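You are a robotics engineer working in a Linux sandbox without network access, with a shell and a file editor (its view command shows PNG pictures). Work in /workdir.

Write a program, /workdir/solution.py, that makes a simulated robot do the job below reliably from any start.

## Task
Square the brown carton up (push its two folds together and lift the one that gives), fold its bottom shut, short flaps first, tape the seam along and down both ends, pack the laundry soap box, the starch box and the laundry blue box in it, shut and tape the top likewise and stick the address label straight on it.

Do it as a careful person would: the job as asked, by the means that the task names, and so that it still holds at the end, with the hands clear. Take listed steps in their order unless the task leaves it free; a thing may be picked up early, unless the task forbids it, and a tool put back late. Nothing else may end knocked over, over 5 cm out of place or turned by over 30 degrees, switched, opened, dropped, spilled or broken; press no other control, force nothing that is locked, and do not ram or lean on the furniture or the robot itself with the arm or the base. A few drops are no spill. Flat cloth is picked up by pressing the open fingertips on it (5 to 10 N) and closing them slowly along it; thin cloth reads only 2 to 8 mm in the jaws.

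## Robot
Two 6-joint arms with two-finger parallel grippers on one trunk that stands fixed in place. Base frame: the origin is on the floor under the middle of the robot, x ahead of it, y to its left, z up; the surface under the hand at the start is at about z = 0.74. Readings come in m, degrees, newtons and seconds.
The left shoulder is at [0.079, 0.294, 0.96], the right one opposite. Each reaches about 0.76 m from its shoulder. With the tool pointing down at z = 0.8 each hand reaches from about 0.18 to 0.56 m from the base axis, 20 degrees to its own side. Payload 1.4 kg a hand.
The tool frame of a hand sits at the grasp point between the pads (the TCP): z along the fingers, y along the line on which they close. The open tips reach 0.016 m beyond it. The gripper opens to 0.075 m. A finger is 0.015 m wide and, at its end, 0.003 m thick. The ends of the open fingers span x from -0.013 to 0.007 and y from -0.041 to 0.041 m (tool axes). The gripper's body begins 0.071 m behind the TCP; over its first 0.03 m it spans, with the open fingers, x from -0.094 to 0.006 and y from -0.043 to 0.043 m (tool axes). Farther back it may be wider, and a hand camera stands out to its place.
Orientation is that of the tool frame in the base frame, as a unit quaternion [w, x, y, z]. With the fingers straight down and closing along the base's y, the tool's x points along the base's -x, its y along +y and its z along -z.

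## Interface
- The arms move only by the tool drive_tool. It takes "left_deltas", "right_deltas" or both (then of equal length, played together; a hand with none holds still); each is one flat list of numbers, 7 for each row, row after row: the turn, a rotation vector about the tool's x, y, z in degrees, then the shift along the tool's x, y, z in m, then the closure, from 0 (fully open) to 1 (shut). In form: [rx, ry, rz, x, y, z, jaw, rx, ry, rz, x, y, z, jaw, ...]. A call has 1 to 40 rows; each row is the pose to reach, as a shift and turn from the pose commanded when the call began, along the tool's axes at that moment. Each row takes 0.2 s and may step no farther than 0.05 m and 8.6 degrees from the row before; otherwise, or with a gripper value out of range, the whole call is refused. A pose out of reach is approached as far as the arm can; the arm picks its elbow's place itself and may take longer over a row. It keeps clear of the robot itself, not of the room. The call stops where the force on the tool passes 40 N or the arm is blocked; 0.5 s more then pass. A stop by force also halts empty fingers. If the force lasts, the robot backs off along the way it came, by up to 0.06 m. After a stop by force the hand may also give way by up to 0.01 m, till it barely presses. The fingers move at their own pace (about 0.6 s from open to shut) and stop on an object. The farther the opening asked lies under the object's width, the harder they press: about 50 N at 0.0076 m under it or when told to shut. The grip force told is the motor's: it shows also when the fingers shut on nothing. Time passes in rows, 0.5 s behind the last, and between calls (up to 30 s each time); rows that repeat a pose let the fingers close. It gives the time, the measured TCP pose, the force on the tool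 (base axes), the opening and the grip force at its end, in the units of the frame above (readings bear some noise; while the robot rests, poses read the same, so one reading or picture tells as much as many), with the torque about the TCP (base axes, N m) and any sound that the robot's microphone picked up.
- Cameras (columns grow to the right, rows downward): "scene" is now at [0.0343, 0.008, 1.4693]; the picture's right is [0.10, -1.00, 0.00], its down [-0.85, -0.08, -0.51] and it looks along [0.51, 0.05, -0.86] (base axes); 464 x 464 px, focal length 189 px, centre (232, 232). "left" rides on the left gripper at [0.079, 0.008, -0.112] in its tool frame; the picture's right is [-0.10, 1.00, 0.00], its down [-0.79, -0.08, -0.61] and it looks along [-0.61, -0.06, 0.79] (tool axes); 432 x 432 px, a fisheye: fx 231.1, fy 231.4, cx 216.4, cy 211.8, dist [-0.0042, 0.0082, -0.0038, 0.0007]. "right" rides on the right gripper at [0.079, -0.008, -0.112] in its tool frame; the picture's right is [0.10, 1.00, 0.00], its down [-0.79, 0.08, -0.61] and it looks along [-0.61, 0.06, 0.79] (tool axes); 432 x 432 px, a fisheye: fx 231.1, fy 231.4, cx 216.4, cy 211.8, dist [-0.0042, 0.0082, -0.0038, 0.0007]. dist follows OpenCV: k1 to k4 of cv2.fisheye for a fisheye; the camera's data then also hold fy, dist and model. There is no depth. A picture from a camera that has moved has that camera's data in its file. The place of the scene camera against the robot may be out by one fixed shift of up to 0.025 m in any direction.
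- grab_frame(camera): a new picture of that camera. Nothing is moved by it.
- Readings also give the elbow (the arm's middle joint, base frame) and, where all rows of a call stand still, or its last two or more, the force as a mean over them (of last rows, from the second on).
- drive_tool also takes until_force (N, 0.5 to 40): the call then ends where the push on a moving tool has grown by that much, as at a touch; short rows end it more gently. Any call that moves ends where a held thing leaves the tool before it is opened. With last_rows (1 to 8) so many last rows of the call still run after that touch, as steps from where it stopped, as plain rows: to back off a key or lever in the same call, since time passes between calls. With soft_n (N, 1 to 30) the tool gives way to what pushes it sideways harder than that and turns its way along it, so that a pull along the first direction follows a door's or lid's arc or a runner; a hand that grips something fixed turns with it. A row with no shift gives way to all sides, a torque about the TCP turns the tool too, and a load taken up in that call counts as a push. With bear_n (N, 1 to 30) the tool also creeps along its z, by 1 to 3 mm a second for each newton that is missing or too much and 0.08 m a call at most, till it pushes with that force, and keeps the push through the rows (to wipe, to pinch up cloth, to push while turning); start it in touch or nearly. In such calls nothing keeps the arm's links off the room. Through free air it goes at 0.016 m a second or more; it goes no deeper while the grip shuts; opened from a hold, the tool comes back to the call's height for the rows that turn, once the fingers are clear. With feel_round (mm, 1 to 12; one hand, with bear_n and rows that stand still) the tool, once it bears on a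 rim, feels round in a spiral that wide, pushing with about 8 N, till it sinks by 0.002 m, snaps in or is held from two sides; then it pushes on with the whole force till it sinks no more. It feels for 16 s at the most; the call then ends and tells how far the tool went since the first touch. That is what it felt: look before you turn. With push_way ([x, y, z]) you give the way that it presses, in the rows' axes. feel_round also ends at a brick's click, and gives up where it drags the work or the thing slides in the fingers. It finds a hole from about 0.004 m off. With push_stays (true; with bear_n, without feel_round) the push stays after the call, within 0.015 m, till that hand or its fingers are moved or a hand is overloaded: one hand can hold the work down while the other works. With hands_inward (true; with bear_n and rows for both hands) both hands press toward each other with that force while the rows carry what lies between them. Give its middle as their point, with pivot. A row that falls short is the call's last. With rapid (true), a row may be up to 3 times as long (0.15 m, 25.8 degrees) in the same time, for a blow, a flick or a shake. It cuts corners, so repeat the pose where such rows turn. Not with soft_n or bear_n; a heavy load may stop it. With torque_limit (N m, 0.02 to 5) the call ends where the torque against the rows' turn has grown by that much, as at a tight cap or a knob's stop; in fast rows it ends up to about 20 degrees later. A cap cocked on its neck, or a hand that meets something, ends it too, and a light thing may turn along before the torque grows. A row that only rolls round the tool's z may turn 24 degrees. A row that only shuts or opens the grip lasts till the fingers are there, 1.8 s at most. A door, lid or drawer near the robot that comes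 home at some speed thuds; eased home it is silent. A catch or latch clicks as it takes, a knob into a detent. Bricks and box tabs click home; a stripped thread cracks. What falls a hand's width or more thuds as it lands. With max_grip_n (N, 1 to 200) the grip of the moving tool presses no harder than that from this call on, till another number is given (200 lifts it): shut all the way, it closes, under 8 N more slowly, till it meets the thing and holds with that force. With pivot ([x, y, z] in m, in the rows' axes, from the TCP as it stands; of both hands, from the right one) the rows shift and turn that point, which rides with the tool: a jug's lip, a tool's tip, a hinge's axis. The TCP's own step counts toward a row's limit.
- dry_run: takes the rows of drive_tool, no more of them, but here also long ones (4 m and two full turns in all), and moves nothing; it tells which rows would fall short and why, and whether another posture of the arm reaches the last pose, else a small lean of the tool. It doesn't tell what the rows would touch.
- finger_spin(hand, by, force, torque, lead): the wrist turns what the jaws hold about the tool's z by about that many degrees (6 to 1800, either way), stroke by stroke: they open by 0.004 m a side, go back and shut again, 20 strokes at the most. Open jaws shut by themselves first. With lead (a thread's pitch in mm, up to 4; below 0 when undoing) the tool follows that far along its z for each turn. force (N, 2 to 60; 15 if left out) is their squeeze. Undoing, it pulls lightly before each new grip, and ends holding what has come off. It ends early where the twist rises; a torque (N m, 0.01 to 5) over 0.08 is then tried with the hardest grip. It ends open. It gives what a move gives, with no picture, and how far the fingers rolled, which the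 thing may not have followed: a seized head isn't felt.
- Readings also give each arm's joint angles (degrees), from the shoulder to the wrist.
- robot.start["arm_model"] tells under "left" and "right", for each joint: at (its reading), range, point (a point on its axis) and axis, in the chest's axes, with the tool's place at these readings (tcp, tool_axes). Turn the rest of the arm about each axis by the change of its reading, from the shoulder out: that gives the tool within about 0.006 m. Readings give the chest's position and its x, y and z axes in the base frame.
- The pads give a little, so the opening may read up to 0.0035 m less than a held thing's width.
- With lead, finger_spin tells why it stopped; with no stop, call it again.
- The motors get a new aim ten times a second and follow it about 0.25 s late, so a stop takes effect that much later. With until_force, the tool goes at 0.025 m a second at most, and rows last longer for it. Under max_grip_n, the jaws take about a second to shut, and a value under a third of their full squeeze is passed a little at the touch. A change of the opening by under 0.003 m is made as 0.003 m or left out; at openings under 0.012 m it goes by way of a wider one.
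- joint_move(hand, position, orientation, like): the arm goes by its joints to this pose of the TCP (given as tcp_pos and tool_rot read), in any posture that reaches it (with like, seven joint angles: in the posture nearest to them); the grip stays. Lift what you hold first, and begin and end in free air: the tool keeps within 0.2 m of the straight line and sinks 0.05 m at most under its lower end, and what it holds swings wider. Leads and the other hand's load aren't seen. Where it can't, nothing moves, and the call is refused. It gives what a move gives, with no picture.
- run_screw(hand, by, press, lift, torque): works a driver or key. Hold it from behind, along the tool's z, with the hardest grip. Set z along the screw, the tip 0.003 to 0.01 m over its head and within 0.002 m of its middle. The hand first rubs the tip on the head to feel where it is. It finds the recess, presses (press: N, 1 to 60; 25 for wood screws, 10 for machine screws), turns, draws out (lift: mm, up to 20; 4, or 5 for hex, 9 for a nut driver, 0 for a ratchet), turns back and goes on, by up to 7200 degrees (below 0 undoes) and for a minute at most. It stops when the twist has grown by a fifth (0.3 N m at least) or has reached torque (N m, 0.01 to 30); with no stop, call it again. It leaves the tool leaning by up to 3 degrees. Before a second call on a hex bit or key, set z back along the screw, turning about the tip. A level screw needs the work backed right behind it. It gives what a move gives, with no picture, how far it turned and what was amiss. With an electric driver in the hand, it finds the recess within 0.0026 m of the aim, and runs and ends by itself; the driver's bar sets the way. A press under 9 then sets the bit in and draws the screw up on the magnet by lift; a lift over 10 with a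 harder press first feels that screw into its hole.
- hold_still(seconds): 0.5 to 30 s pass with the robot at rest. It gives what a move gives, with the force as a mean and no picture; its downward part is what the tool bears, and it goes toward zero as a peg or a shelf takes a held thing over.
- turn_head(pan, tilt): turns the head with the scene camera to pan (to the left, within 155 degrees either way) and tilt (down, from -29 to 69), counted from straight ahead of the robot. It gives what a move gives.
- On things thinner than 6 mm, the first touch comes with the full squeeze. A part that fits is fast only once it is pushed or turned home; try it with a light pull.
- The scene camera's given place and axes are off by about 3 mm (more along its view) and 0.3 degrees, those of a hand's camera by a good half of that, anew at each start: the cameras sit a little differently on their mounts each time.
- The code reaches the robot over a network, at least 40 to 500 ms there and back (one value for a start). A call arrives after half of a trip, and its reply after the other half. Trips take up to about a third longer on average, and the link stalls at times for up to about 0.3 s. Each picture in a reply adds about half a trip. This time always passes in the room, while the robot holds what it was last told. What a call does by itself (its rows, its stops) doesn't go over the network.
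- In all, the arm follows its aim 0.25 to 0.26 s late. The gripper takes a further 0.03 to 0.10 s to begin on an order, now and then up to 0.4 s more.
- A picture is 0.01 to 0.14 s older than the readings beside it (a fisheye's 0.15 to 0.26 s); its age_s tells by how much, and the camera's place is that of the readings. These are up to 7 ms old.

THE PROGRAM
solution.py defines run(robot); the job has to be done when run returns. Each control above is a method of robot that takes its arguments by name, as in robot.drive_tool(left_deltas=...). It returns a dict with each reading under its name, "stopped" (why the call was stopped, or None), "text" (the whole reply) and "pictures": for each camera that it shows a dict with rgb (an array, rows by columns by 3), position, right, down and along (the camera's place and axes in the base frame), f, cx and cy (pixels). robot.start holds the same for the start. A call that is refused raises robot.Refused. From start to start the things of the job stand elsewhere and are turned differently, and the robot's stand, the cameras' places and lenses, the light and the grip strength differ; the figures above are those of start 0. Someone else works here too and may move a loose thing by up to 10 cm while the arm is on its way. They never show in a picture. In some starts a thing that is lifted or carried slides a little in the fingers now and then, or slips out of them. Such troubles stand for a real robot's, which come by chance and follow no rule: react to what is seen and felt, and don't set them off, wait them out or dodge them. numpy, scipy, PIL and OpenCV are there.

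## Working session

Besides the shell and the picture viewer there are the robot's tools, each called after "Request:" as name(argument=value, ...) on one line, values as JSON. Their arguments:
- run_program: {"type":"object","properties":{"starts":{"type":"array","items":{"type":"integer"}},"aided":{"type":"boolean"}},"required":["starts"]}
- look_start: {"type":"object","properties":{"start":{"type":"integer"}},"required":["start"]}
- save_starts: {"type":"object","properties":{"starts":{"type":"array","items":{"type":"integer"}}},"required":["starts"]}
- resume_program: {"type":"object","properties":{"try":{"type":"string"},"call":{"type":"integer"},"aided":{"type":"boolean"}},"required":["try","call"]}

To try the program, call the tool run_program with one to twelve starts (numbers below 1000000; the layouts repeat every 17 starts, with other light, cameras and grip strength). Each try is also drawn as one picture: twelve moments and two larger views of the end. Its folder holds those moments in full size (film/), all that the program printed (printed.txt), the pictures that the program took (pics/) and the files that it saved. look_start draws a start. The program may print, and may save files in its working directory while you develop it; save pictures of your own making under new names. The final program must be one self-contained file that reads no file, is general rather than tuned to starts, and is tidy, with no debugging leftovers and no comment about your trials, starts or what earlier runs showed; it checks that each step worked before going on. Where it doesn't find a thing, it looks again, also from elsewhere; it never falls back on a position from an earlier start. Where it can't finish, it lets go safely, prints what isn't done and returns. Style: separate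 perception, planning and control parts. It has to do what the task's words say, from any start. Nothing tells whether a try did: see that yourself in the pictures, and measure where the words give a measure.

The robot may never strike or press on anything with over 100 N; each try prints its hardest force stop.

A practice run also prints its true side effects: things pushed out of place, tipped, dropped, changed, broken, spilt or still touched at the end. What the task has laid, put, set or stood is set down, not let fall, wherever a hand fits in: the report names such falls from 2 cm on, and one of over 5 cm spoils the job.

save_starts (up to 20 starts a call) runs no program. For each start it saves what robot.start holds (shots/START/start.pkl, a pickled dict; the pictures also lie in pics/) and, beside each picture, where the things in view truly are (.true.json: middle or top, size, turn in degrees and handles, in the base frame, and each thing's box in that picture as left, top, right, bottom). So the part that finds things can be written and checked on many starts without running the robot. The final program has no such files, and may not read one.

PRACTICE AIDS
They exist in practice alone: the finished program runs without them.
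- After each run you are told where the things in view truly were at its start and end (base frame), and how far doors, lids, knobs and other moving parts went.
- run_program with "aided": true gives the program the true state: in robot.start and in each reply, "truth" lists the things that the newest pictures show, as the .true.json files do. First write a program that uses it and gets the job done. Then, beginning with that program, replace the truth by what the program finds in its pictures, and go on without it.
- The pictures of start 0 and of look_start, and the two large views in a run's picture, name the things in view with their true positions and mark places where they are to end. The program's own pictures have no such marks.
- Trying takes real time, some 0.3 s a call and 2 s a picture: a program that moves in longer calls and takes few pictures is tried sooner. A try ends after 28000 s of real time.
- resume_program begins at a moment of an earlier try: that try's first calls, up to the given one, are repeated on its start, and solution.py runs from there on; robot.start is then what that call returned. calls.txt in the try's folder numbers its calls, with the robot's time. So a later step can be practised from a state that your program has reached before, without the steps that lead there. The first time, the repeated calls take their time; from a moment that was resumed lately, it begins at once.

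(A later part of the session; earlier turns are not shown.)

View /workdir/v/a.png

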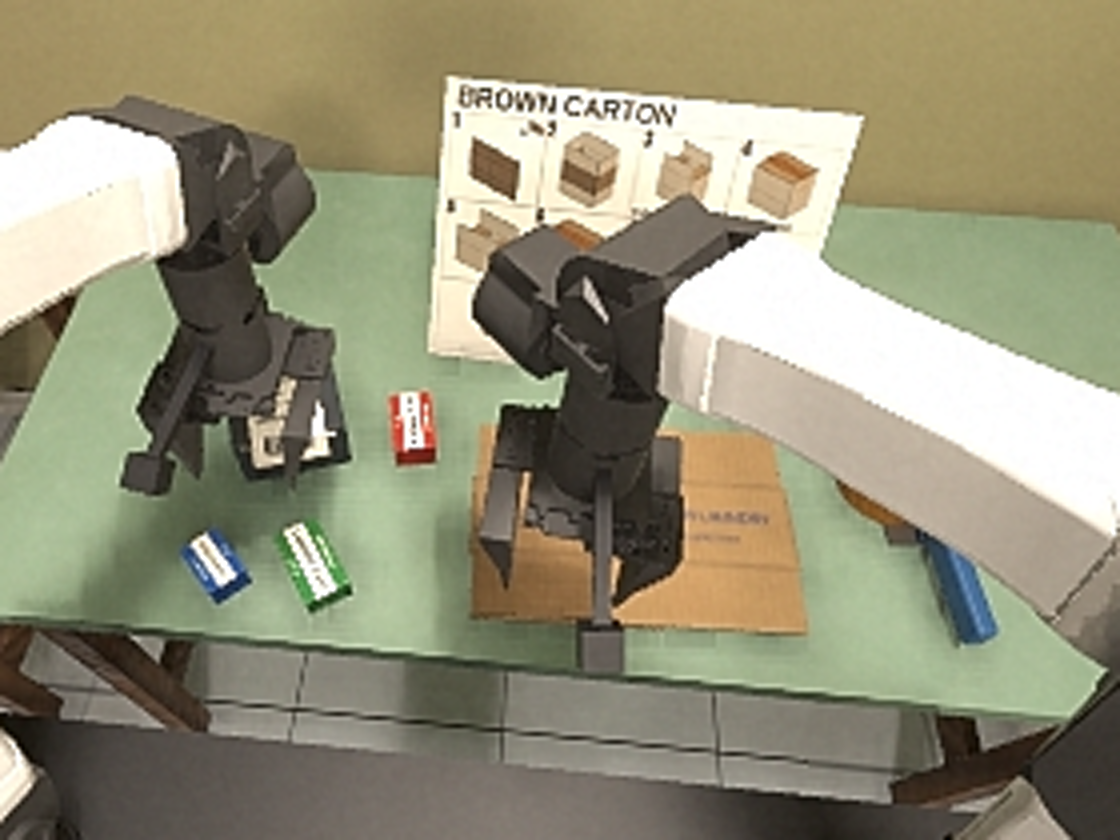

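View /workdir/v/b.png

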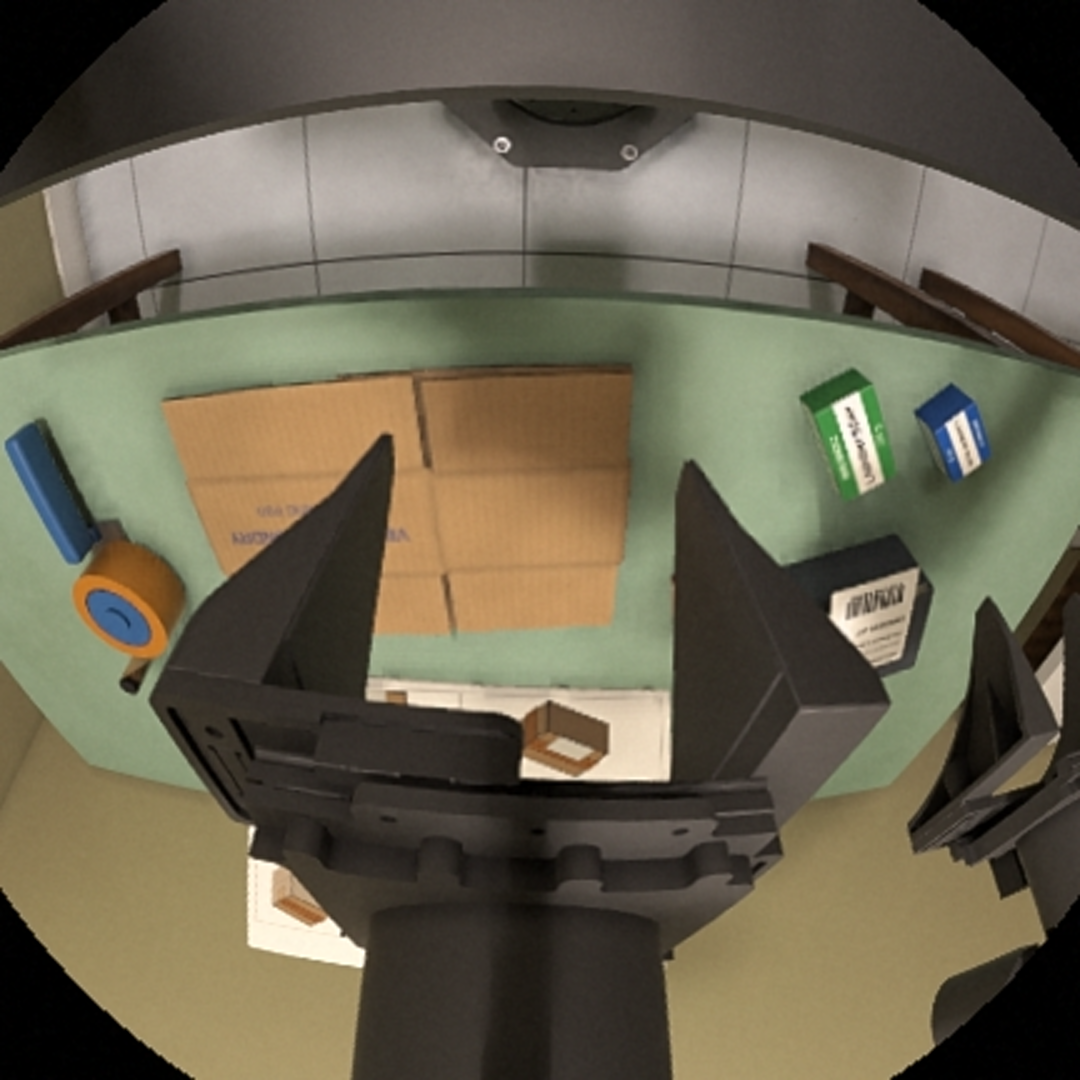

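View /workdir/v/c.png

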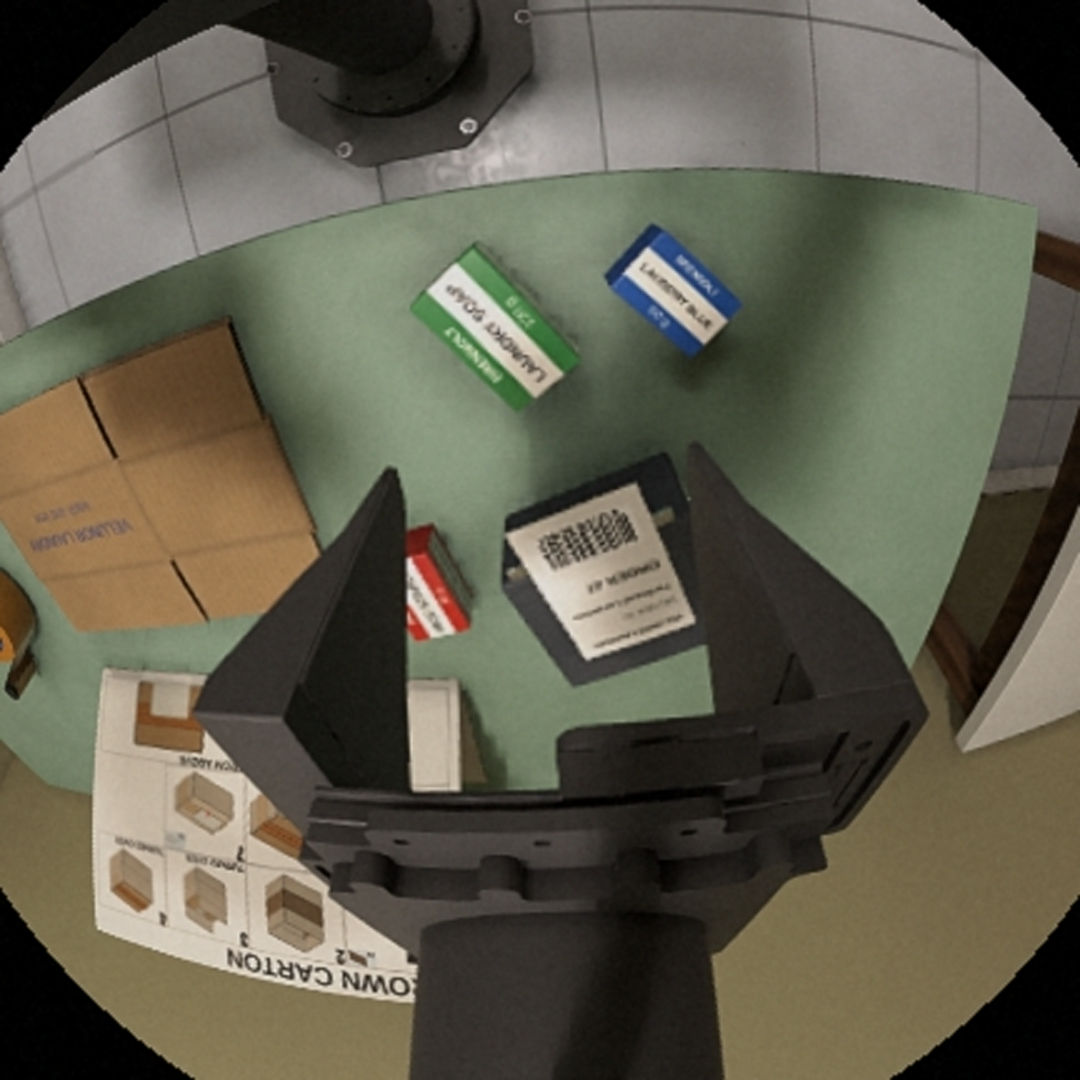

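```bash
cd /workdir; python3 -c "
import cv2,numpy as np
ims=[]
for i in range(17):
    im=cv2.imread(f'shots/{i}/pics/000_scene.png')[100:330,80:400].copy()
    im=cv2.resize(im,None,fx=1.5,fy=1.5,interpolation=cv2.INTER_CUBIC)
    cv2.putText(im,str(i),(5,20),0,0.7,(0,0,255),2)
    ims.append(im)
ims.append(ims[0]*0)
cv2.imwrite('v/a.png',np.vstack([np.hstack(ims[r*3:r*3+3]) for r in range(3)]))
cv2.imwrite('v/b.png',np.vstack([np.hstack(ims[r*3:r*3+3]) for r in range(3,6)]))
import json,pickle
for i in range(17):
    print('---',i)
    s=pickle.load(open(f'shots/{i}/start.pkl','rb'))
    print(s['left_tcp_pos'],s['right_tcp_pos'],s['chest position'],s['head pan, tilt'],s['pictures']['scene']['f'],s['pictures']['scene']['rgb'].shape,s['pictures']['left']['f'],s['pictures']['left']['rgb'].shape)
    seen={}
    for c in ['scene','right','left']:
        for t in json.load(open(f'shots/{i}/pics/000_{c}.true.json'))['things']:
            seen[t['name']]=t
    for n,t in seen.items():
        if 'size' in t: print('   ',n,t.get('centre',t.get('top')),t['size'],t['yaw'],t.get('foot_top_z'))
"
```

```text
--- 0
[0.3468, 0.1898, 0.9557] [0.2666, -0.0619, 0.9768] [-0.0001, -0.0, 0.9601] [5.6, 59.0] 189.0 (464, 464, 3) 231.1 (432, 432, 3)
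    brown carton [0.445, -0.088, 0.742] [0.2, 0.096, 0.004] -88.0 [0.74, 0.743]
    laundry soap box [0.358, 0.17, 0.755] [0.085, 0.048, 0.03] -145.0 [0.74, 0.77]
    brown carton inside [0.403, -0.09, 0.813] [0.188, 0.128] -88.0 None
    starch box [0.535, 0.088, 0.758] [0.075, 0.046, 0.036] -168.0 [0.74, 0.776]
    laundry blue box [0.346, 0.267, 0.757] [0.06, 0.042, 0.034] 44.0 [0.74, 0.774]
    address label [0.499, 0.217, 0.815] [0.076, 0.114, 0.0] -71.0 [0.814, 0.816]
    label feeder [0.523, 0.225, 0.777] [0.12, 0.118, 0.075] -71.0 [0.74, 0.815]
--- 1
[0.2987, 0.1514, 1.022] [0.2968, -0.1518, 1.02] [-0.0, 0.0002, 0.96] [0.1, 58.8] 201.2 (464, 464, 3) 231.1 (432, 432, 3)
    laundry soap box [0.372, 0.26, 0.755] [0.085, 0.048, 0.03] -2.0 [0.74, 0.77]
    brown carton inside [0.504, -0.099, 0.813] [0.188, 0.128] -122.0 None
    starch box [0.349, -0.026, 0.758] [0.075, 0.046, 0.036] 8.0 [0.74, 0.776]
    laundry blue box [0.432, 0.166, 0.757] [0.06, 0.042, 0.034] -160.0 [0.74, 0.774]
    address label [0.57, 0.127, 0.815] [0.076, 0.114, 0.0] -57.0 [0.814, 0.816]
    label feeder [0.592, 0.142, 0.777] [0.12, 0.118, 0.075] -57.0 [0.74, 0.815]
    blue tape gun [0.488, -0.453, 0.769] [0.307, 0.125, 0.058] 5.0 [0.74, 0.798]
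--- 2
[0.302, 0.3901, 0.9927] [0.2946, -0.2629, 0.9786] [0.0, 0.0001, 0.9598] [-8.9, 58.1] 217.3 (464, 464, 3) 231.1 (432, 432, 3)
    brown carton [0.452, -0.293, 0.742] [0.2, 0.096, 0.004] -93.0 [0.74, 0.743]
    laundry soap box [0.445, 0.152, 0.755] [0.085, 0.048, 0.03] 131.0 [0.74, 0.77]
    brown carton inside [0.41, -0.291, 0.813] [0.188, 0.128] -93.0 None
    starch box [0.403, -0.06, 0.758] [0.075, 0.046, 0.036] -54.0 [0.74, 0.776]
    laundry blue box [0.668, 0.046, 0.757] [0.06, 0.042, 0.034] 52.0 [0.74, 0.774]
    address label [0.546, -0.096, 0.815] [0.076, 0.114, 0.0] -78.0 [0.814, 0.816]
    label feeder [0.571, -0.091, 0.777] [0.12, 0.118, 0.075] -78.0 [0.74, 0.815]
--- 3
[0.3252, 0.0814, 0.9558] [0.3333, -0.212, 0.9854] [-0.0, -0.0002, 0.9599] [1.0, 59.2] 175.0 (464, 464, 3) 231.1 (432, 432, 3)
    brown carton [0.382, -0.169, 0.742] [0.2, 0.096, 0.004] -62.0 [0.74, 0.743]
    laundry soap box [0.408, 0.114, 0.755] [0.085, 0.048, 0.03] -2.0 [0.74, 0.77]
    brown carton inside [0.345, -0.189, 0.813] [0.188, 0.128] -62.0 None
    starch box [0.368, 0.264, 0.758] [0.075, 0.046, 0.036] 86.0 [0.74, 0.776]
    laundry blue box [0.298, 0.144, 0.757] [0.06, 0.042, 0.034] -147.0 [0.74, 0.774]
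    address label [0.58, 0.116, 0.815] [0.076, 0.114, 0.0] -66.0 [0.814, 0.816]
    label feeder [0.603, 0.127, 0.777] [0.12, 0.118, 0.075] -66.0 [0.74, 0.815]
    blue tape gun [0.438, -0.503, 0.769] [0.307, 0.125, 0.058] 5.0 [0.74, 0.798]
--- 4
[0.2748, 0.4449, 0.9547] [0.2956, -0.1559, 1.0036] [-0.0, -0.0001, 0.96] [-9.7, 54.4] 193.3 (464, 464, 3) 231.1 (432, 432, 3)
    brown carton [0.47, -0.187, 0.742] [0.2, 0.096, 0.004] -85.0 [0.74, 0.743]
    laundry soap box [0.387, 0.256, 0.755] [0.085, 0.048, 0.03] -7.0 [0.74, 0.77]
    brown carton inside [0.428, -0.191, 0.813] [0.188, 0.128] -85.0 None
    starch box [0.484, 0.056, 0.758] [0.075, 0.046, 0.036] 106.0 [0.74, 0.776]
    laundry blue box [0.477, -0.032, 0.757] [0.06, 0.042, 0.034] 16.0 [0.74, 0.774]
    address label [0.588, 0.15, 0.815] [0.076, 0.114, 0.0] -97.0 [0.814, 0.816]
--- 5
[0.3026, 0.1406, 1.0089] [0.3122, -0.1215, 0.9557] [-0.0, -0.0, 0.96] [-2.0, 57.9] 219.2 (464, 464, 3) 231.1 (432, 432, 3)
    brown carton [0.431, -0.103, 0.742] [0.2, 0.096, 0.004] -56.0 [0.74, 0.743]
    laundry soap box [0.341, 0.11, 0.755] [0.085, 0.048, 0.03] -89.0 [0.74, 0.77]
    brown carton inside [0.396, -0.127, 0.813] [0.188, 0.128] -56.0 None
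    starch box [0.489, 0.152, 0.758] [0.075, 0.046, 0.036] 89.0 [0.74, 0.776]
    laundry blue box [0.408, 0.132, 0.757] [0.06, 0.042, 0.034] -81.0 [0.74, 0.774]
    address label [0.597, 0.08, 0.815] [0.076, 0.114, 0.0] -90.0 [0.814, 0.816]
    label feeder [0.623, 0.08, 0.777] [0.12, 0.118, 0.075] -90.0 [0.74, 0.815]
--- 6
[0.3163, 0.1101, 0.9834] [0.35, -0.1842, 0.9559] [-0.0002, -0.0001, 0.9601] [-2.2, 60.2] 234.3 (464, 464, 3) 231.1 (432, 432, 3)
    laundry soap box [0.31, -0.007, 0.755] [0.085, 0.048, 0.03] -36.0 [0.74, 0.77]
    brown carton inside [0.486, -0.144, 0.813] [0.188, 0.128] -125.0 None
    starch box [0.46, 0.056, 0.758] [0.075, 0.046, 0.036] -74.0 [0.74, 0.776]
    laundry blue box [0.33, 0.202, 0.757] [0.06, 0.042, 0.034] 34.0 [0.74, 0.774]
    address label [0.566, 0.073, 0.815] [0.076, 0.114, 0.0] -90.0 [0.814, 0.816]
    label feeder [0.592, 0.073, 0.777] [0.12, 0.118, 0.075] -90.0 [0.74, 0.815]
    blue tape gun [0.438, -0.553, 0.769] [0.307, 0.125, 0.058] 5.0 [0.74, 0.798]
--- 7
[0.2692, 0.4484, 1.0101] [0.2885, -0.1676, 1.0119] [0.0, -0.0001, 0.9599] [0.5, 68.0] 204.9 (464, 464, 3) 231.1 (432, 432, 3)
    brown carton [0.397, -0.125, 0.742] [0.2, 0.096, 0.004] -75.0 [0.74, 0.743]
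    laundry soap box [0.339, 0.067, 0.755] [0.085, 0.048, 0.03] 33.0 [0.74, 0.77]
    brown carton inside [0.357, -0.136, 0.813] [0.188, 0.128] -75.0 None
    starch box [0.447, 0.081, 0.758] [0.075, 0.046, 0.036] 113.0 [0.74, 0.776]
    laundry blue box [0.377, 0.215, 0.757] [0.06, 0.042, 0.034] -156.0 [0.74, 0.774]
    address label [0.559, 0.081, 0.815] [0.076, 0.114, 0.0] -119.0 [0.814, 0.816]
    label feeder [0.581, 0.068, 0.777] [0.12, 0.118, 0.075] -119.0 [0.74, 0.815]
    blue tape gun [0.438, -0.503, 0.769] [0.307, 0.125, 0.058] 5.0 [0.74, 0.798]
--- 8
[0.3207, 0.0973, 0.9558] [0.3341, -0.211, 0.9826] [0.0001, 0.0002, 0.9601] [-7.5, 58.4] 212.2 (464, 464, 3) 231.1 (432, 432, 3)
    brown carton [0.44, -0.169, 0.742] [0.2, 0.096, 0.004] -70.0 [0.74, 0.743]
    laundry soap box [0.411, 0.012, 0.755] [0.085, 0.048, 0.03] -26.0 [0.74, 0.77]
    brown carton inside [0.4, -0.183, 0.813] [0.188, 0.128] -70.0 None
    starch box [0.353, 0.116, 0.758] [0.075, 0.046, 0.036] 15.0 [0.74, 0.776]
    laundry blue box [0.467, 0.197, 0.757] [0.06, 0.042, 0.034] -88.0 [0.74, 0.774]
    address label [0.598, 0.075, 0.815] [0.076, 0.114, 0.0] -120.0 [0.814, 0.816]
    label feeder [0.621, 0.062, 0.777] [0.12, 0.118, 0.075] -120.0 [0.74, 0.815]
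    blue tape gun [0.488, -0.503, 0.769] [0.307, 0.125, 0.058] 5.0 [0.74, 0.798]
--- 9
[0.2248, 0.4977, 1.0125] [0.2665, -0.0606, 0.9778] [0.0, -0.0001, 0.96] [18.6, 60.1] 192.9 (464, 464, 3) 231.1 (432, 432, 3)
    brown carton [0.389, -0.046, 0.742] [0.2, 0.096, 0.004] -104.0 [0.74, 0.743]
    laundry soap box [0.346, 0.198, 0.755] [0.085, 0.048, 0.03] -71.0 [0.74, 0.77]
    brown carton inside [0.348, -0.036, 0.813] [0.188, 0.128] -104.0 None
    starch box [0.322, 0.378, 0.758] [0.075, 0.046, 0.036] -30.0 [0.74, 0.776]
    laundry blue box [0.469, 0.107, 0.757] [0.06, 0.042, 0.034] -4.0 [0.74, 0.774]
    address label [0.52, 0.222, 0.815] [0.076, 0.114, 0.0] -98.0 [0.814, 0.816]
    blue tape gun [0.388, -0.403, 0.769] [0.307, 0.125, 0.058] 5.0 [0.74, 0.798]
    leaflet [0.682, -0.115, 0.873] [0.42, 0.193, 0.265] -95.0 [0.74, 1.005]
--- 10
[0.2718, 0.3241, 0.9551] [0.2729, 0.0045, 0.9563] [-0.0, -0.0001, 0.9603] [19.4, 62.2] 200.3 (464, 464, 3) 231.1 (432, 432, 3)
    brown carton [0.333, 0.02, 0.742] [0.2, 0.096, 0.004] -66.0 [0.74, 0.743]
    laundry soap box [0.253, 0.214, 0.755] [0.085, 0.048, 0.03] -147.0 [0.74, 0.77]
    brown carton inside [0.294, 0.003, 0.813] [0.188, 0.128] -66.0 None
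    starch box [0.361, 0.224, 0.758] [0.075, 0.046, 0.036] -14.0 [0.74, 0.776]
    laundry blue box [0.283, 0.36, 0.757] [0.06, 0.042, 0.034] -176.0 [0.74, 0.774]
    address label [0.483, 0.223, 0.815] [0.076, 0.114, 0.0] -53.0 [0.814, 0.816]
    label feeder [0.504, 0.239, 0.777] [0.12, 0.118, 0.075] -53.0 [0.74, 0.815]
--- 11
[0.3616, 0.2216, 0.9557] [0.3098, -0.1259, 0.9557] [0.0001, -0.0, 0.9601] [3.2, 57.1] 177.3 (464, 464, 3) 231.1 (432, 432, 3)
    laundry soap box [0.473, 0.226, 0.755] [0.085, 0.048, 0.03] 20.0 [0.74, 0.77]
    brown carton inside [0.497, -0.076, 0.813] [0.188, 0.128] -130.0 None
    starch box [0.391, 0.1, 0.758] [0.075, 0.046, 0.036] 167.0 [0.74, 0.776]
    laundry blue box [0.365, 0.196, 0.757] [0.06, 0.042, 0.034] -122.0 [0.74, 0.774]
    address label [0.636, 0.173, 0.815] [0.076, 0.114, 0.0] -95.0 [0.814, 0.816]
    label feeder [0.662, 0.171, 0.777] [0.12, 0.118, 0.075] -95.0 [0.74, 0.815]
--- 12
[0.3088, 0.1259, 1.0025] [0.3445, -0.1922, 0.9559] [-0.0, 0.0001, 0.96] [-3.9, 59.2] 215.5 (464, 464, 3) 231.1 (432, 432, 3)
    brown carton [0.47, -0.18, 0.742] [0.2, 0.096, 0.004] -90.0 [0.74, 0.743]
    laundry soap box [0.326, 0.03, 0.755] [0.085, 0.048, 0.03] -90.0 [0.74, 0.77]
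    brown carton inside [0.428, -0.18, 0.813] [0.188, 0.128] -90.0 None
    starch box [0.353, 0.202, 0.758] [0.075, 0.046, 0.036] 81.0 [0.74, 0.776]
    laundry blue box [0.465, 0.214, 0.757] [0.06, 0.042, 0.034] -158.0 [0.74, 0.774]
    address label [0.58, 0.06, 0.815] [0.076, 0.114, 0.0] -90.0 [0.814, 0.816]
    label feeder [0.606, 0.06, 0.777] [0.12, 0.118, 0.075] -90.0 [0.74, 0.815]
    blue tape gun [0.488, -0.553, 0.769] [0.307, 0.125, 0.058] 5.0 [0.74, 0.798]
--- 13
[0.2551, 0.471, 0.9956] [0.2625, -0.08, 0.9824] [0.0001, -0.0, 0.9598] [-0.3, 50.8] 214.7 (464, 464, 3) 231.1 (432, 432, 3)
    brown carton [0.493, -0.137, 0.742] [0.2, 0.096, 0.004] -77.0 [0.74, 0.743]
    laundry soap box [0.449, 0.066, 0.755] [0.085, 0.048, 0.03] 2.0 [0.74, 0.77]
    brown carton inside [0.452, -0.147, 0.813] [0.188, 0.128] -77.0 None
    starch box [0.368, 0.193, 0.758] [0.075, 0.046, 0.036] 167.0 [0.74, 0.776]
    laundry blue box [0.5, 0.289, 0.757] [0.06, 0.042, 0.034] -77.0 [0.74, 0.774]
    address label [0.566, 0.174, 0.815] [0.076, 0.114, 0.0] -89.0 [0.814, 0.816]
--- 14
[0.3097, 0.1242, 0.9558] [0.3533, -0.1769, 0.956] [-0.0001, -0.0, 0.9601] [-1.8, 61.0] 180.9 (464, 464, 3) 231.1 (432, 432, 3)
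    brown carton [0.337, -0.164, 0.742] [0.2, 0.096, 0.004] -75.0 [0.74, 0.743]
    laundry soap box [0.468, 0.249, 0.755] [0.085, 0.048, 0.03] -4.0 [0.74, 0.77]
    brown carton inside [0.296, -0.175, 0.813] [0.188, 0.128] -75.0 None
    starch box [0.333, 0.058, 0.758] [0.075, 0.046, 0.036] 55.0 [0.74, 0.776]
    laundry blue box [0.322, 0.25, 0.757] [0.06, 0.042, 0.034] -122.0 [0.74, 0.774]
    address label [0.505, 0.065, 0.815] [0.076, 0.114, 0.0] -85.0 [0.814, 0.816]
    label feeder [0.531, 0.067, 0.777] [0.12, 0.118, 0.075] -85.0 [0.74, 0.815]
    blue tape gun [0.438, -0.503, 0.769] [0.307, 0.125, 0.058] 5.0 [0.74, 0.798]
--- 15
[0.2812, 0.4298, 0.954] [0.3558, -0.1705, 0.9558] [-0.0002, -0.0, 0.96] [-9.5, 52.7] 232.5 (464, 464, 3) 231.1 (432, 432, 3)
    laundry soap box [0.426, -0.081, 0.755] [0.085, 0.048, 0.03] 23.0 [0.74, 0.77]
    brown carton inside [0.489, -0.224, 0.813] [0.188, 0.128] -125.0 None
    starch box [0.534, 0.229, 0.758] [0.075, 0.046, 0.036] 71.0 [0.74, 0.776]
    laundry blue box [0.406, 0.125, 0.757] [0.06, 0.042, 0.034] -14.0 [0.74, 0.774]
    address label [0.58, 0.085, 0.815] [0.076, 0.114, 0.0] -99.0 [0.814, 0.816]
    label feeder [0.606, 0.081, 0.777] [0.12, 0.118, 0.075] -99.0 [0.74, 0.815]
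--- 16
[0.288, 0.4187, 0.9536] [0.277, -0.188, 1.0239] [-0.0001, 0.0, 0.9599] [-4.5, 62.1] 193.7 (464, 464, 3) 231.1 (432, 432, 3)
    brown carton [0.504, -0.197, 0.742] [0.2, 0.096, 0.004] -83.0 [0.74, 0.743]
    laundry soap box [0.443, 0.046, 0.755] [0.085, 0.048, 0.03] 3.0 [0.74, 0.77]
    brown carton inside [0.462, -0.202, 0.813] [0.188, 0.128] -83.0 None
    starch box [0.579, -0.018, 0.758] [0.075, 0.046, 0.036] 142.0 [0.74, 0.776]
    laundry blue box [0.678, 0.075, 0.757] [0.06, 0.042, 0.034] 169.0 [0.74, 0.774]
    address label [0.7, -0.056, 0.815] [0.076, 0.114, 0.0] -102.0 [0.814, 0.816]
```

View /workdir/v/a.png

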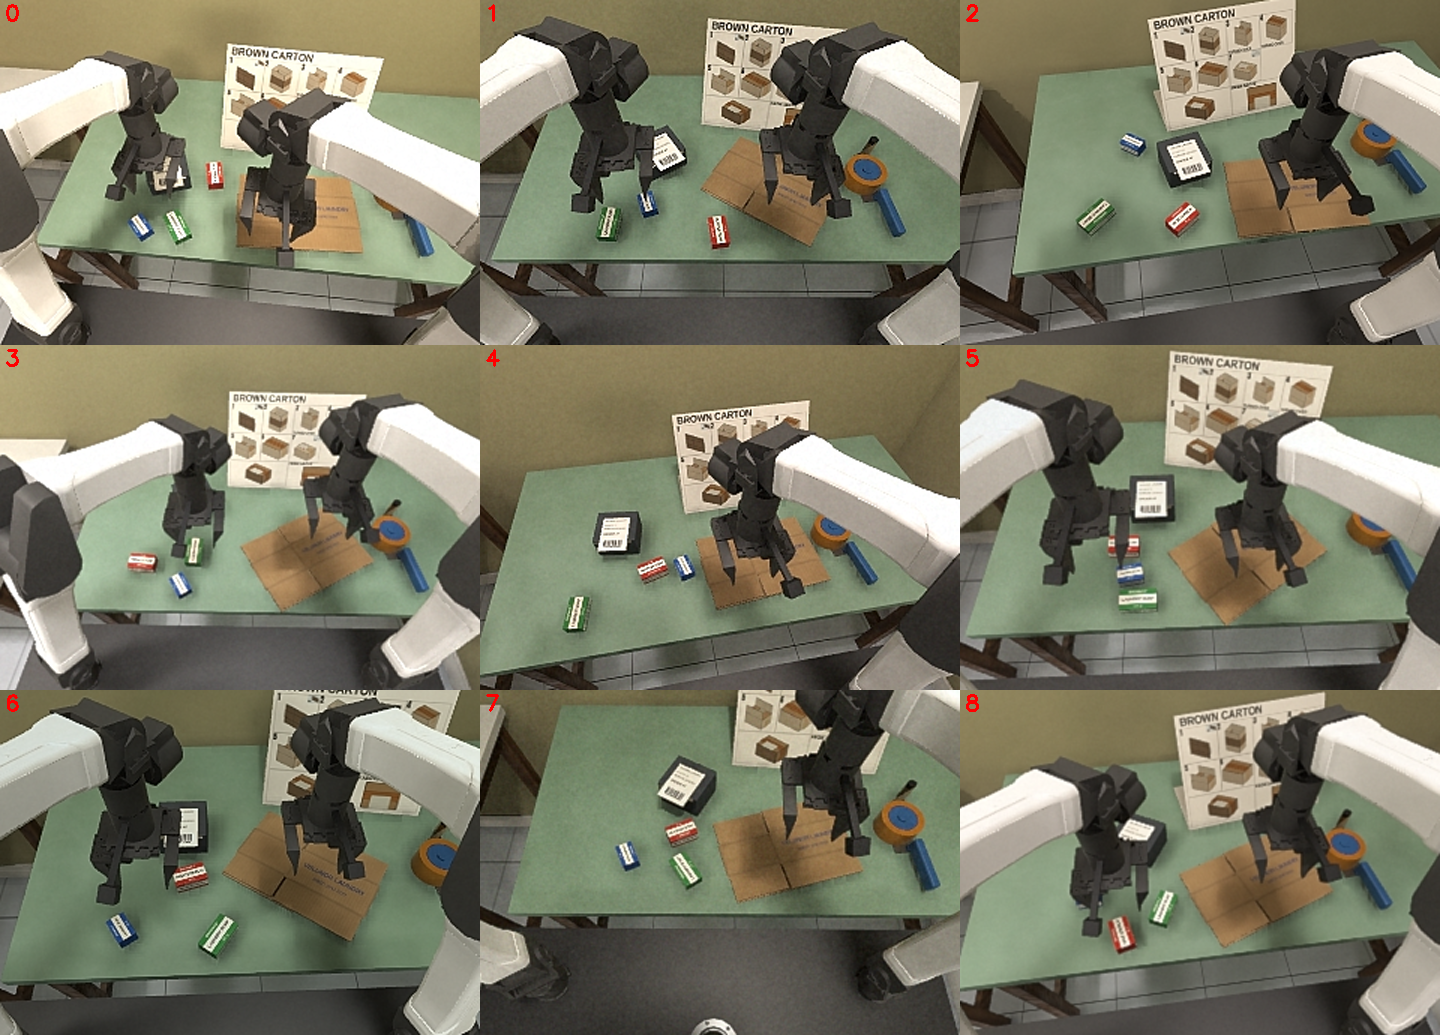

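View /workdir/v/b.png

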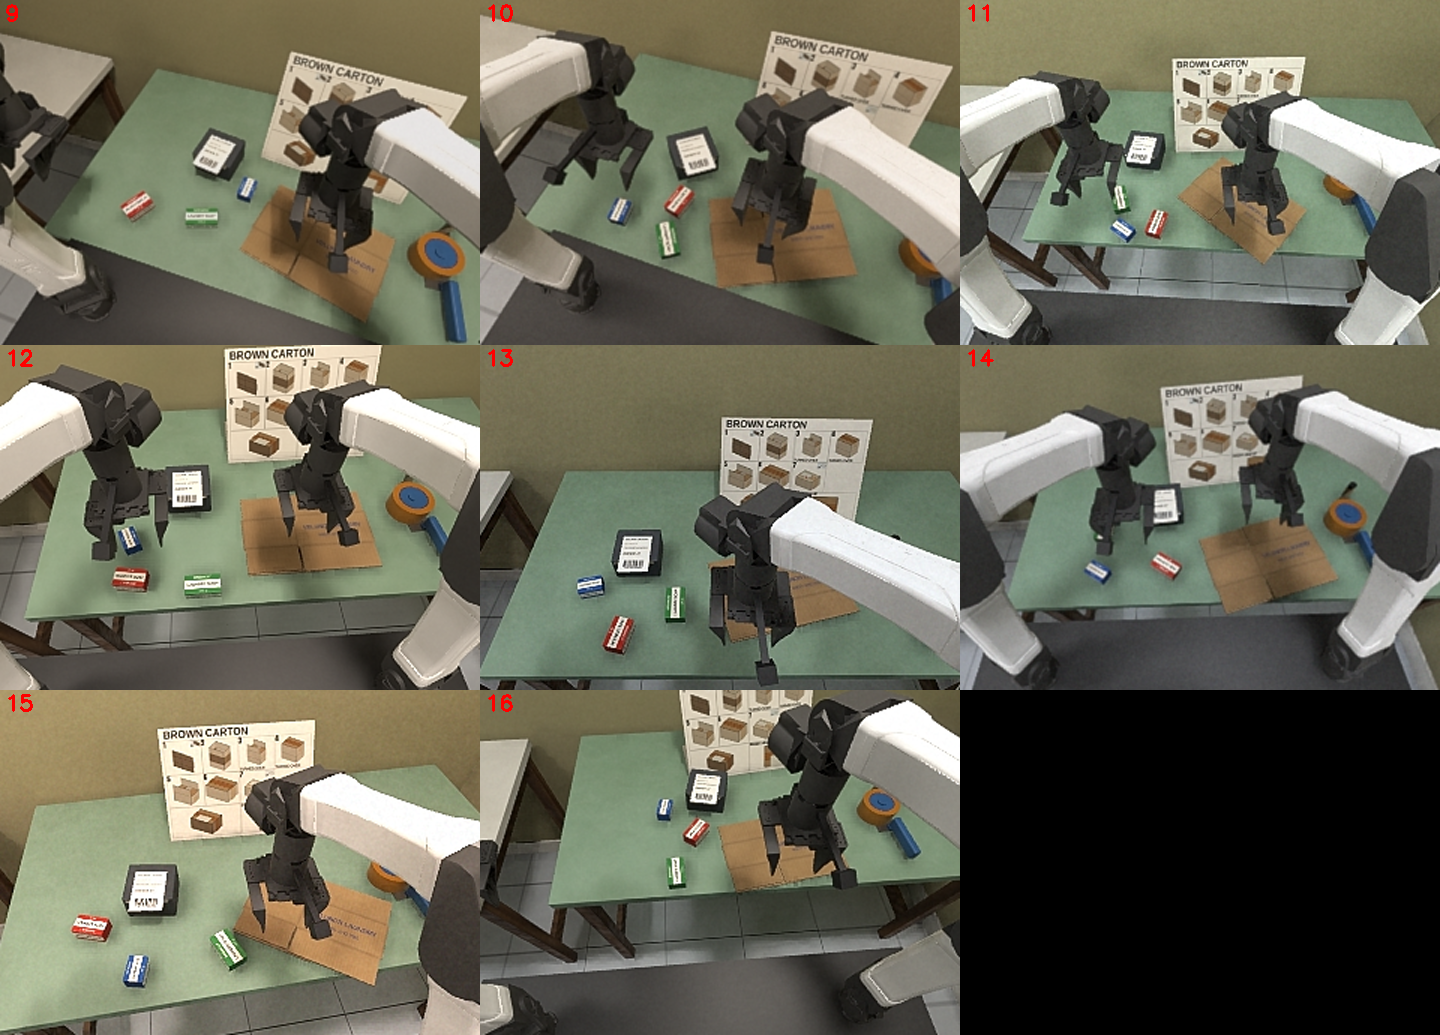

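```bash
cd /workdir; mkdir -p src; cat > src/base0.py <<'E'
import numpy as np, cv2, time, pickle
from scipy.spatial.transform import Rotation as Rot, Slerp
np.set_printoptions(precision=4, suppress=True, linewidth=200)
def quat_R(q): return Rot.from_quat([q[1],q[2],q[3],q[0]]).as_matrix()
def R_quat(R):
    q=Rot.from_matrix(R).as_quat(); return [float(q[3]),float(q[0]),float(q[1]),float(q[2])]
def unit(v):
    v=np.asarray(v,float); return v/np.linalg.norm(v)
def frame(z,x):
    z=unit(z); x=np.asarray(x,float); x=unit(x-z*(x@z)); return np.column_stack([x,np.cross(z,x),z])
def rot(ax,deg): return Rot.from_rotvec(unit(ax)*np.radians(deg)).as_matrix()
DOWN=frame([0,0,-1],[-1,0,0])
E
cat > solution.py <<'E'
import numpy as np, cv2, time, pickle, os
from scipy.spatial.transform import Rotation as Rot, Slerp
np.set_printoptions(precision=4, suppress=True, linewidth=200)
def quat_R(q): return Rot.from_quat([q[1],q[2],q[3],q[0]]).as_matrix()
def R_quat(R):
    q=Rot.from_matrix(R).as_quat(); return [float(q[3]),float(q[0]),float(q[1]),float(q[2])]
def unit(v):
    v=np.asarray(v,float); return v/np.linalg.norm(v)
def frame(z,x):
    z=unit(z); x=np.asarray(x,float); x=unit(x-z*(x@z)); return np.column_stack([x,np.cross(z,x),z])
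def rot(ax,deg): return Rot.from_rotvec(unit(ax)*np.radians(deg)).as_matrix()
DOWN=frame([0,0,-1],[-1,0,0])
def run(robot):
    print(os.getcwd(), os.listdir('.'))
    print([k for k in robot.start])
    for t in robot.start.get('truth',[]): print(t)
    def jm(h,p,R):
        t=time.time()
        try:
            r=robot.joint_move(hand=h,position=[float(x) for x in p],orientation=R_quat(R))
            print(h,p,time.time()-t,r['text'])
        except robot.Refused as e:
            print('refused',h,p,e)
    def pic(c):
        t=time.time()
        r=robot.grab_frame(camera=c); print('pic',c,time.time()-t,[k for k in r]); print(r['text'])
        return r
    jm('left',[0.25,0.45,1.0],DOWN)
    jm('right',[0.25,-0.45,1.0],DOWN)
    r=pic('scene')
    for t in r.get('truth',[]): print(t)
    pic('right')
    jm('right',[0.40,-0.55,0.92],DOWN); pic('right')
    jm('right',[0.48,-0.55,0.86],DOWN); pic('right')
    jm('right',[0.48,-0.40,0.84],rot([0,0,1],-90)@DOWN); pic('right')
    jm('right',[0.40,-0.40,0.84],rot([0,0,1],-90)@DOWN); pic('right')
    jm('right',[0.58,-0.40,0.84],rot([0,0,1],-90)@DOWN); pic('right')
    jm('right',[0.5,-0.2,1.0],DOWN)
    jm('right',[0.62,-0.25,0.9],rot([0,1,0],-20)@DOWN); pic('right')
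    jm('right',[0.62,-0.1,0.9],rot([0,1,0],-20)@DOWN); pic('right')
    jm('right',[0.25,-0.45,1.0],DOWN)
    jm('left',[0.5,0.06,0.9],DOWN); pic('left')
    jm('left',[0.5,0.06,0.80+0.03],rot([0,1,0],-40)@DOWN); pic('left')
    jm('left',[0.55,0.2,0.84],rot([0,0,1],-80)@rot([0,1,0],-20)@DOWN); pic('left')
    r=robot.drive_tool(left_deltas=[0,0,0,0,0,-0.02,0]); print(r['text']); print(list(r), list(r['pictures']))
    r=robot.dry_run(left_deltas=[0,0,0,0,0,-0.02,0]); print(r)
E
```

```text
(no output)
```

Request:
run_program(starts=[12], aided=true)

```text
start 12: the program ran to its end; ended at 18 s after 28 calls; force stops 0; side effects: none; picture: runs/002_start12/film.png
truly, at the start (base frame, m): brown carton middle [0.47, -0.18, 0.742], turned -90.0 degrees; laundry soap box middle [0.326, 0.03, 0.755], turned -90.0 degrees; brown carton inside top [0.428, -0.18, 0.813], turned -90.0 degrees; starch box middle [0.353, 0.202, 0.758], turned 81.0 degrees; laundry blue box middle [0.465, 0.214, 0.757], turned -158.0 degrees; address label middle [0.58, 0.06, 0.815], turned -90.0 degrees; brown carton left bottom flap middle [0.39, -0.15, 0.748], turned to 0.0 degrees (shut 90.0, open 0.0); brown carton front bottom flap middle [0.386, -0.18, 0.742], turned to 0.0 degrees (shut 90.0, open 0.0); brown carton left wall middle [0.47, -0.15, 0.748], turned to 2.0 degrees (shut 90.0, open 0.0); brown carton back bottom flap middle [0.386, -0.32, 0.751], turned to 0.0 degrees (shut 90.0, open 0.0); brown carton back wall middle [0.47, -0.32, 0.751], turned to 178.0 degrees (shut 90.0, open 0.0); brown carton left top flap middle [0.55, -0.15, 0.748], turned to 0.0 degrees (shut 90.0, open 0.0); brown carton front top flap middle [0.554, -0.18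, 0.742], turned to 0.0 degrees (shut 90.0, open 0.0); brown carton back top flap middle [0.554, -0.32, 0.751], turned to 0.0 degrees (shut 90.0, open 0.0); label feeder middle [0.606, 0.06, 0.777], turned -90.0 degrees; blue tape gun middle [0.488, -0.553, 0.769], turned 5.0 degrees
truly, at the end (base frame, m): laundry soap box middle [0.326, 0.03, 0.755], turned -90.0 degrees; brown carton inside top [0.428, -0.18, 0.813], turned -90.0 degrees; starch box middle [0.353, 0.202, 0.758], turned 81.0 degrees; laundry blue box middle [0.465, 0.214, 0.757], turned -158.0 degrees; address label middle [0.58, 0.06, 0.815], turned -90.0 degrees; label feeder middle [0.606, 0.06, 0.777], turned -90.0 degrees; brown carton back bottom flap middle [0.386, -0.32, 0.751], turned to 0.0 degrees (shut 90.0, open 0.0); brown carton back wall middle [0.47, -0.32, 0.751], turned to 178.0 degrees (shut 90.0, open 0.0); blue tape gun middle [0.488, -0.553, 0.769], turned 5.0 degrees; brown carton left top flap middle [0.55, -0.15, 0.748], turned to 0.0 degrees (shut 90.0, open 0.0); brown carton left wall middle [0.47, -0.15, 0.748], turned to 2.0 degrees (shut 90.0, open 0.0); brown carton front bottom flap middle [0.386, -0.18, 0.742], turned to 0.0 degrees (shut 90.0, open 0.0); brown carton left bottom flap middle [0.39, -0.15, 0.748], turned to 0.0 degrees (shut 90.0, open 0.0); brown carton back top flap middle [0.554, -0.32, 0.751], turned to 0.0 degrees (shut 90.0, open 0.0)
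truly, parts that move: brown carton left bottom flap turns from 90 (shut) to 0 (open) degrees: 0 at the start, 0 to 0 on the way, 0 at the end; brown carton front bottom flap turns from 90 (shut) to 0 (open) degrees: 0 at the start, 0 to 0 on the way, 0 at the end; brown carton left wall turns from 90 (shut) to 0 (open) degrees: 2 at the start, 2 to 2 on the way, 2 at the end; brown carton back bottom flap turns from 90 (shut) to 0 (open) degrees: 0 at the start, 0 to 0 on the way, 0 at the end; brown carton back wall turns from 90 (shut) to 0 (open) degrees: 178 at the start, 178 to 178 on the way, 178 at the end; brown carton left top flap turns from 90 (shut) to 0 (open) degrees: 0 at the start, 0 to 0 on the way, 0 at the end; brown carton front top flap turns from 90 (shut) to 0 (open) degrees: 0 at the start, 0 to 0 on the way, 0 at the end; brown carton back top flap turns from 90 (shut) to 0 (open) degrees: 0 at the start, 0 to 0 on the way, 0 at the end
'yaw': -90.0}, {'name': 'starch box', 'centre': [0.353, 0.202, 0.758], 'size': [0.075, 0.046, 0.036], 'yaw': 81.0, 'tilt': 0, 'foot_top_z': [0.74, 0.776]}, {'name': 'laundry blue box', 'centre': [0.465, 0.214, 0.757], 'size': [0.06, 0.042, 0.034], 'yaw': -158.0, 'tilt': 0, 'foot_top_z': [0.74, 0.774]}, {'name': 'address label', 'centre': [0.58, 0.06, 0.815], 'size': [0.076, 0.114, 0.0], 'yaw': -90.0, 'tilt': 0, 'foot_top_z': [0.814, 0.816]}, {'name': 'label feeder', 'centre': [0.606, 0.06, 0.777], 'size': [0.12, 0.118, 0.075], 'yaw': -90.0, 'tilt': 0, 'foot_top_z': [0.74, 0.815]}, {'name': 'brown carton back bottom flap', 'centre': [0.386, -0.32, 0.751], 'handles': [[0.359, -0.352, 0.751]], 'moves': 'turns', 'axis': [0.0, -1.0, 0.0], 'pivot': [0.422, -0.32, 0.751], 'now': 0.0, 'shut_open': [90.0, 0.0]}, {'name':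 'brown carton back wall', 'centre': [0.47, -0.32, 0.751], 'moves': 'turns', 'axis': [-1.0, 0.0, 0.0], 'pivot': [0.47, -0.42, 0.749], 'now': 178.0, 'shut_open': [90.0, 0.0]}, {'name': 'blue tape gun', 'centre': [0.488, -0.553, 0.769], 'size': [0.307, 0.125, 0.058], 'yaw': 5.0, 'tilt': 0, 'foot_top_z': [0.74, 0.798], 'handles': [[0.397, -0.578, 0.769]]}, {'name': 'brown carton left top flap', 'centre': [0.55, -0.15, 0.748], 'handles': [[0.577, -0.15, 0.748]], 'moves': 'turns', 'axis': [0.0, 1.0, -0.03], 'pivot': [0.514, -0.15, 0.748], 'now': 0.0, 'shut_open': [90.0, 0.0]}, {'name': 'brown carton left wall', 'centre': [0.47, -0.15, 0.748], 'moves': 'turns', 'axis': [-1.0, 0.0, 0.0], 'pivot': [0.47, -0.22, 0.749], 'now': 2.0, 'shut_open': [90.0, 0.0]}, {'name': 'brown carton front bottom flap', 'centre': [0.386, -0.18, 0.742], 'handles': [[0.359, -0.148, 0.742]], 'moves': 'turns', 'axis': [0.0, 1.0, 0.0], 'pivot': [0.422, -0.18, 0.742], 'now': 0.0, 'shut_open': [90.0, 0.0]}, {'name': 'brown carton left bottom flap', 'centre': [0.39, -0.15, 0.748], 'handles': [[0.363, -0.172, 0.749]], 'moves': 'turns', 'axis': [0.0, -1.0, 0.03], 'pivot': [0.426, -0.15, 0.748], 'now': 0.0, 'shut_open': [90.0, 0.0]}, {'name': 'brown carton front top flap', 'centre': [0.554, -0.18, 0.742], 'handles': [[0.581, -0.18, 0.742]], 'moves': 'turns', 'axis': [0.0, -1.0, 0.0], 'pivot': [0.518, -0.18, 0.742], 'now': 0.0, 'shut_open': [90.0, 0.0]}, {'name': 'brown carton back top flap', 'centre': [0.554, -0.32, 0.751], 'handles': [[0.581, -0.32, 0.751]], 'moves': 'turns', 'axis': [0.0, 1.0, 0.0], 'pivot': [0.518, -0.32, 0.751], 'now': 0.0, 'shut_open': [90.0, 0.0]}], 'pictures': {}}
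```

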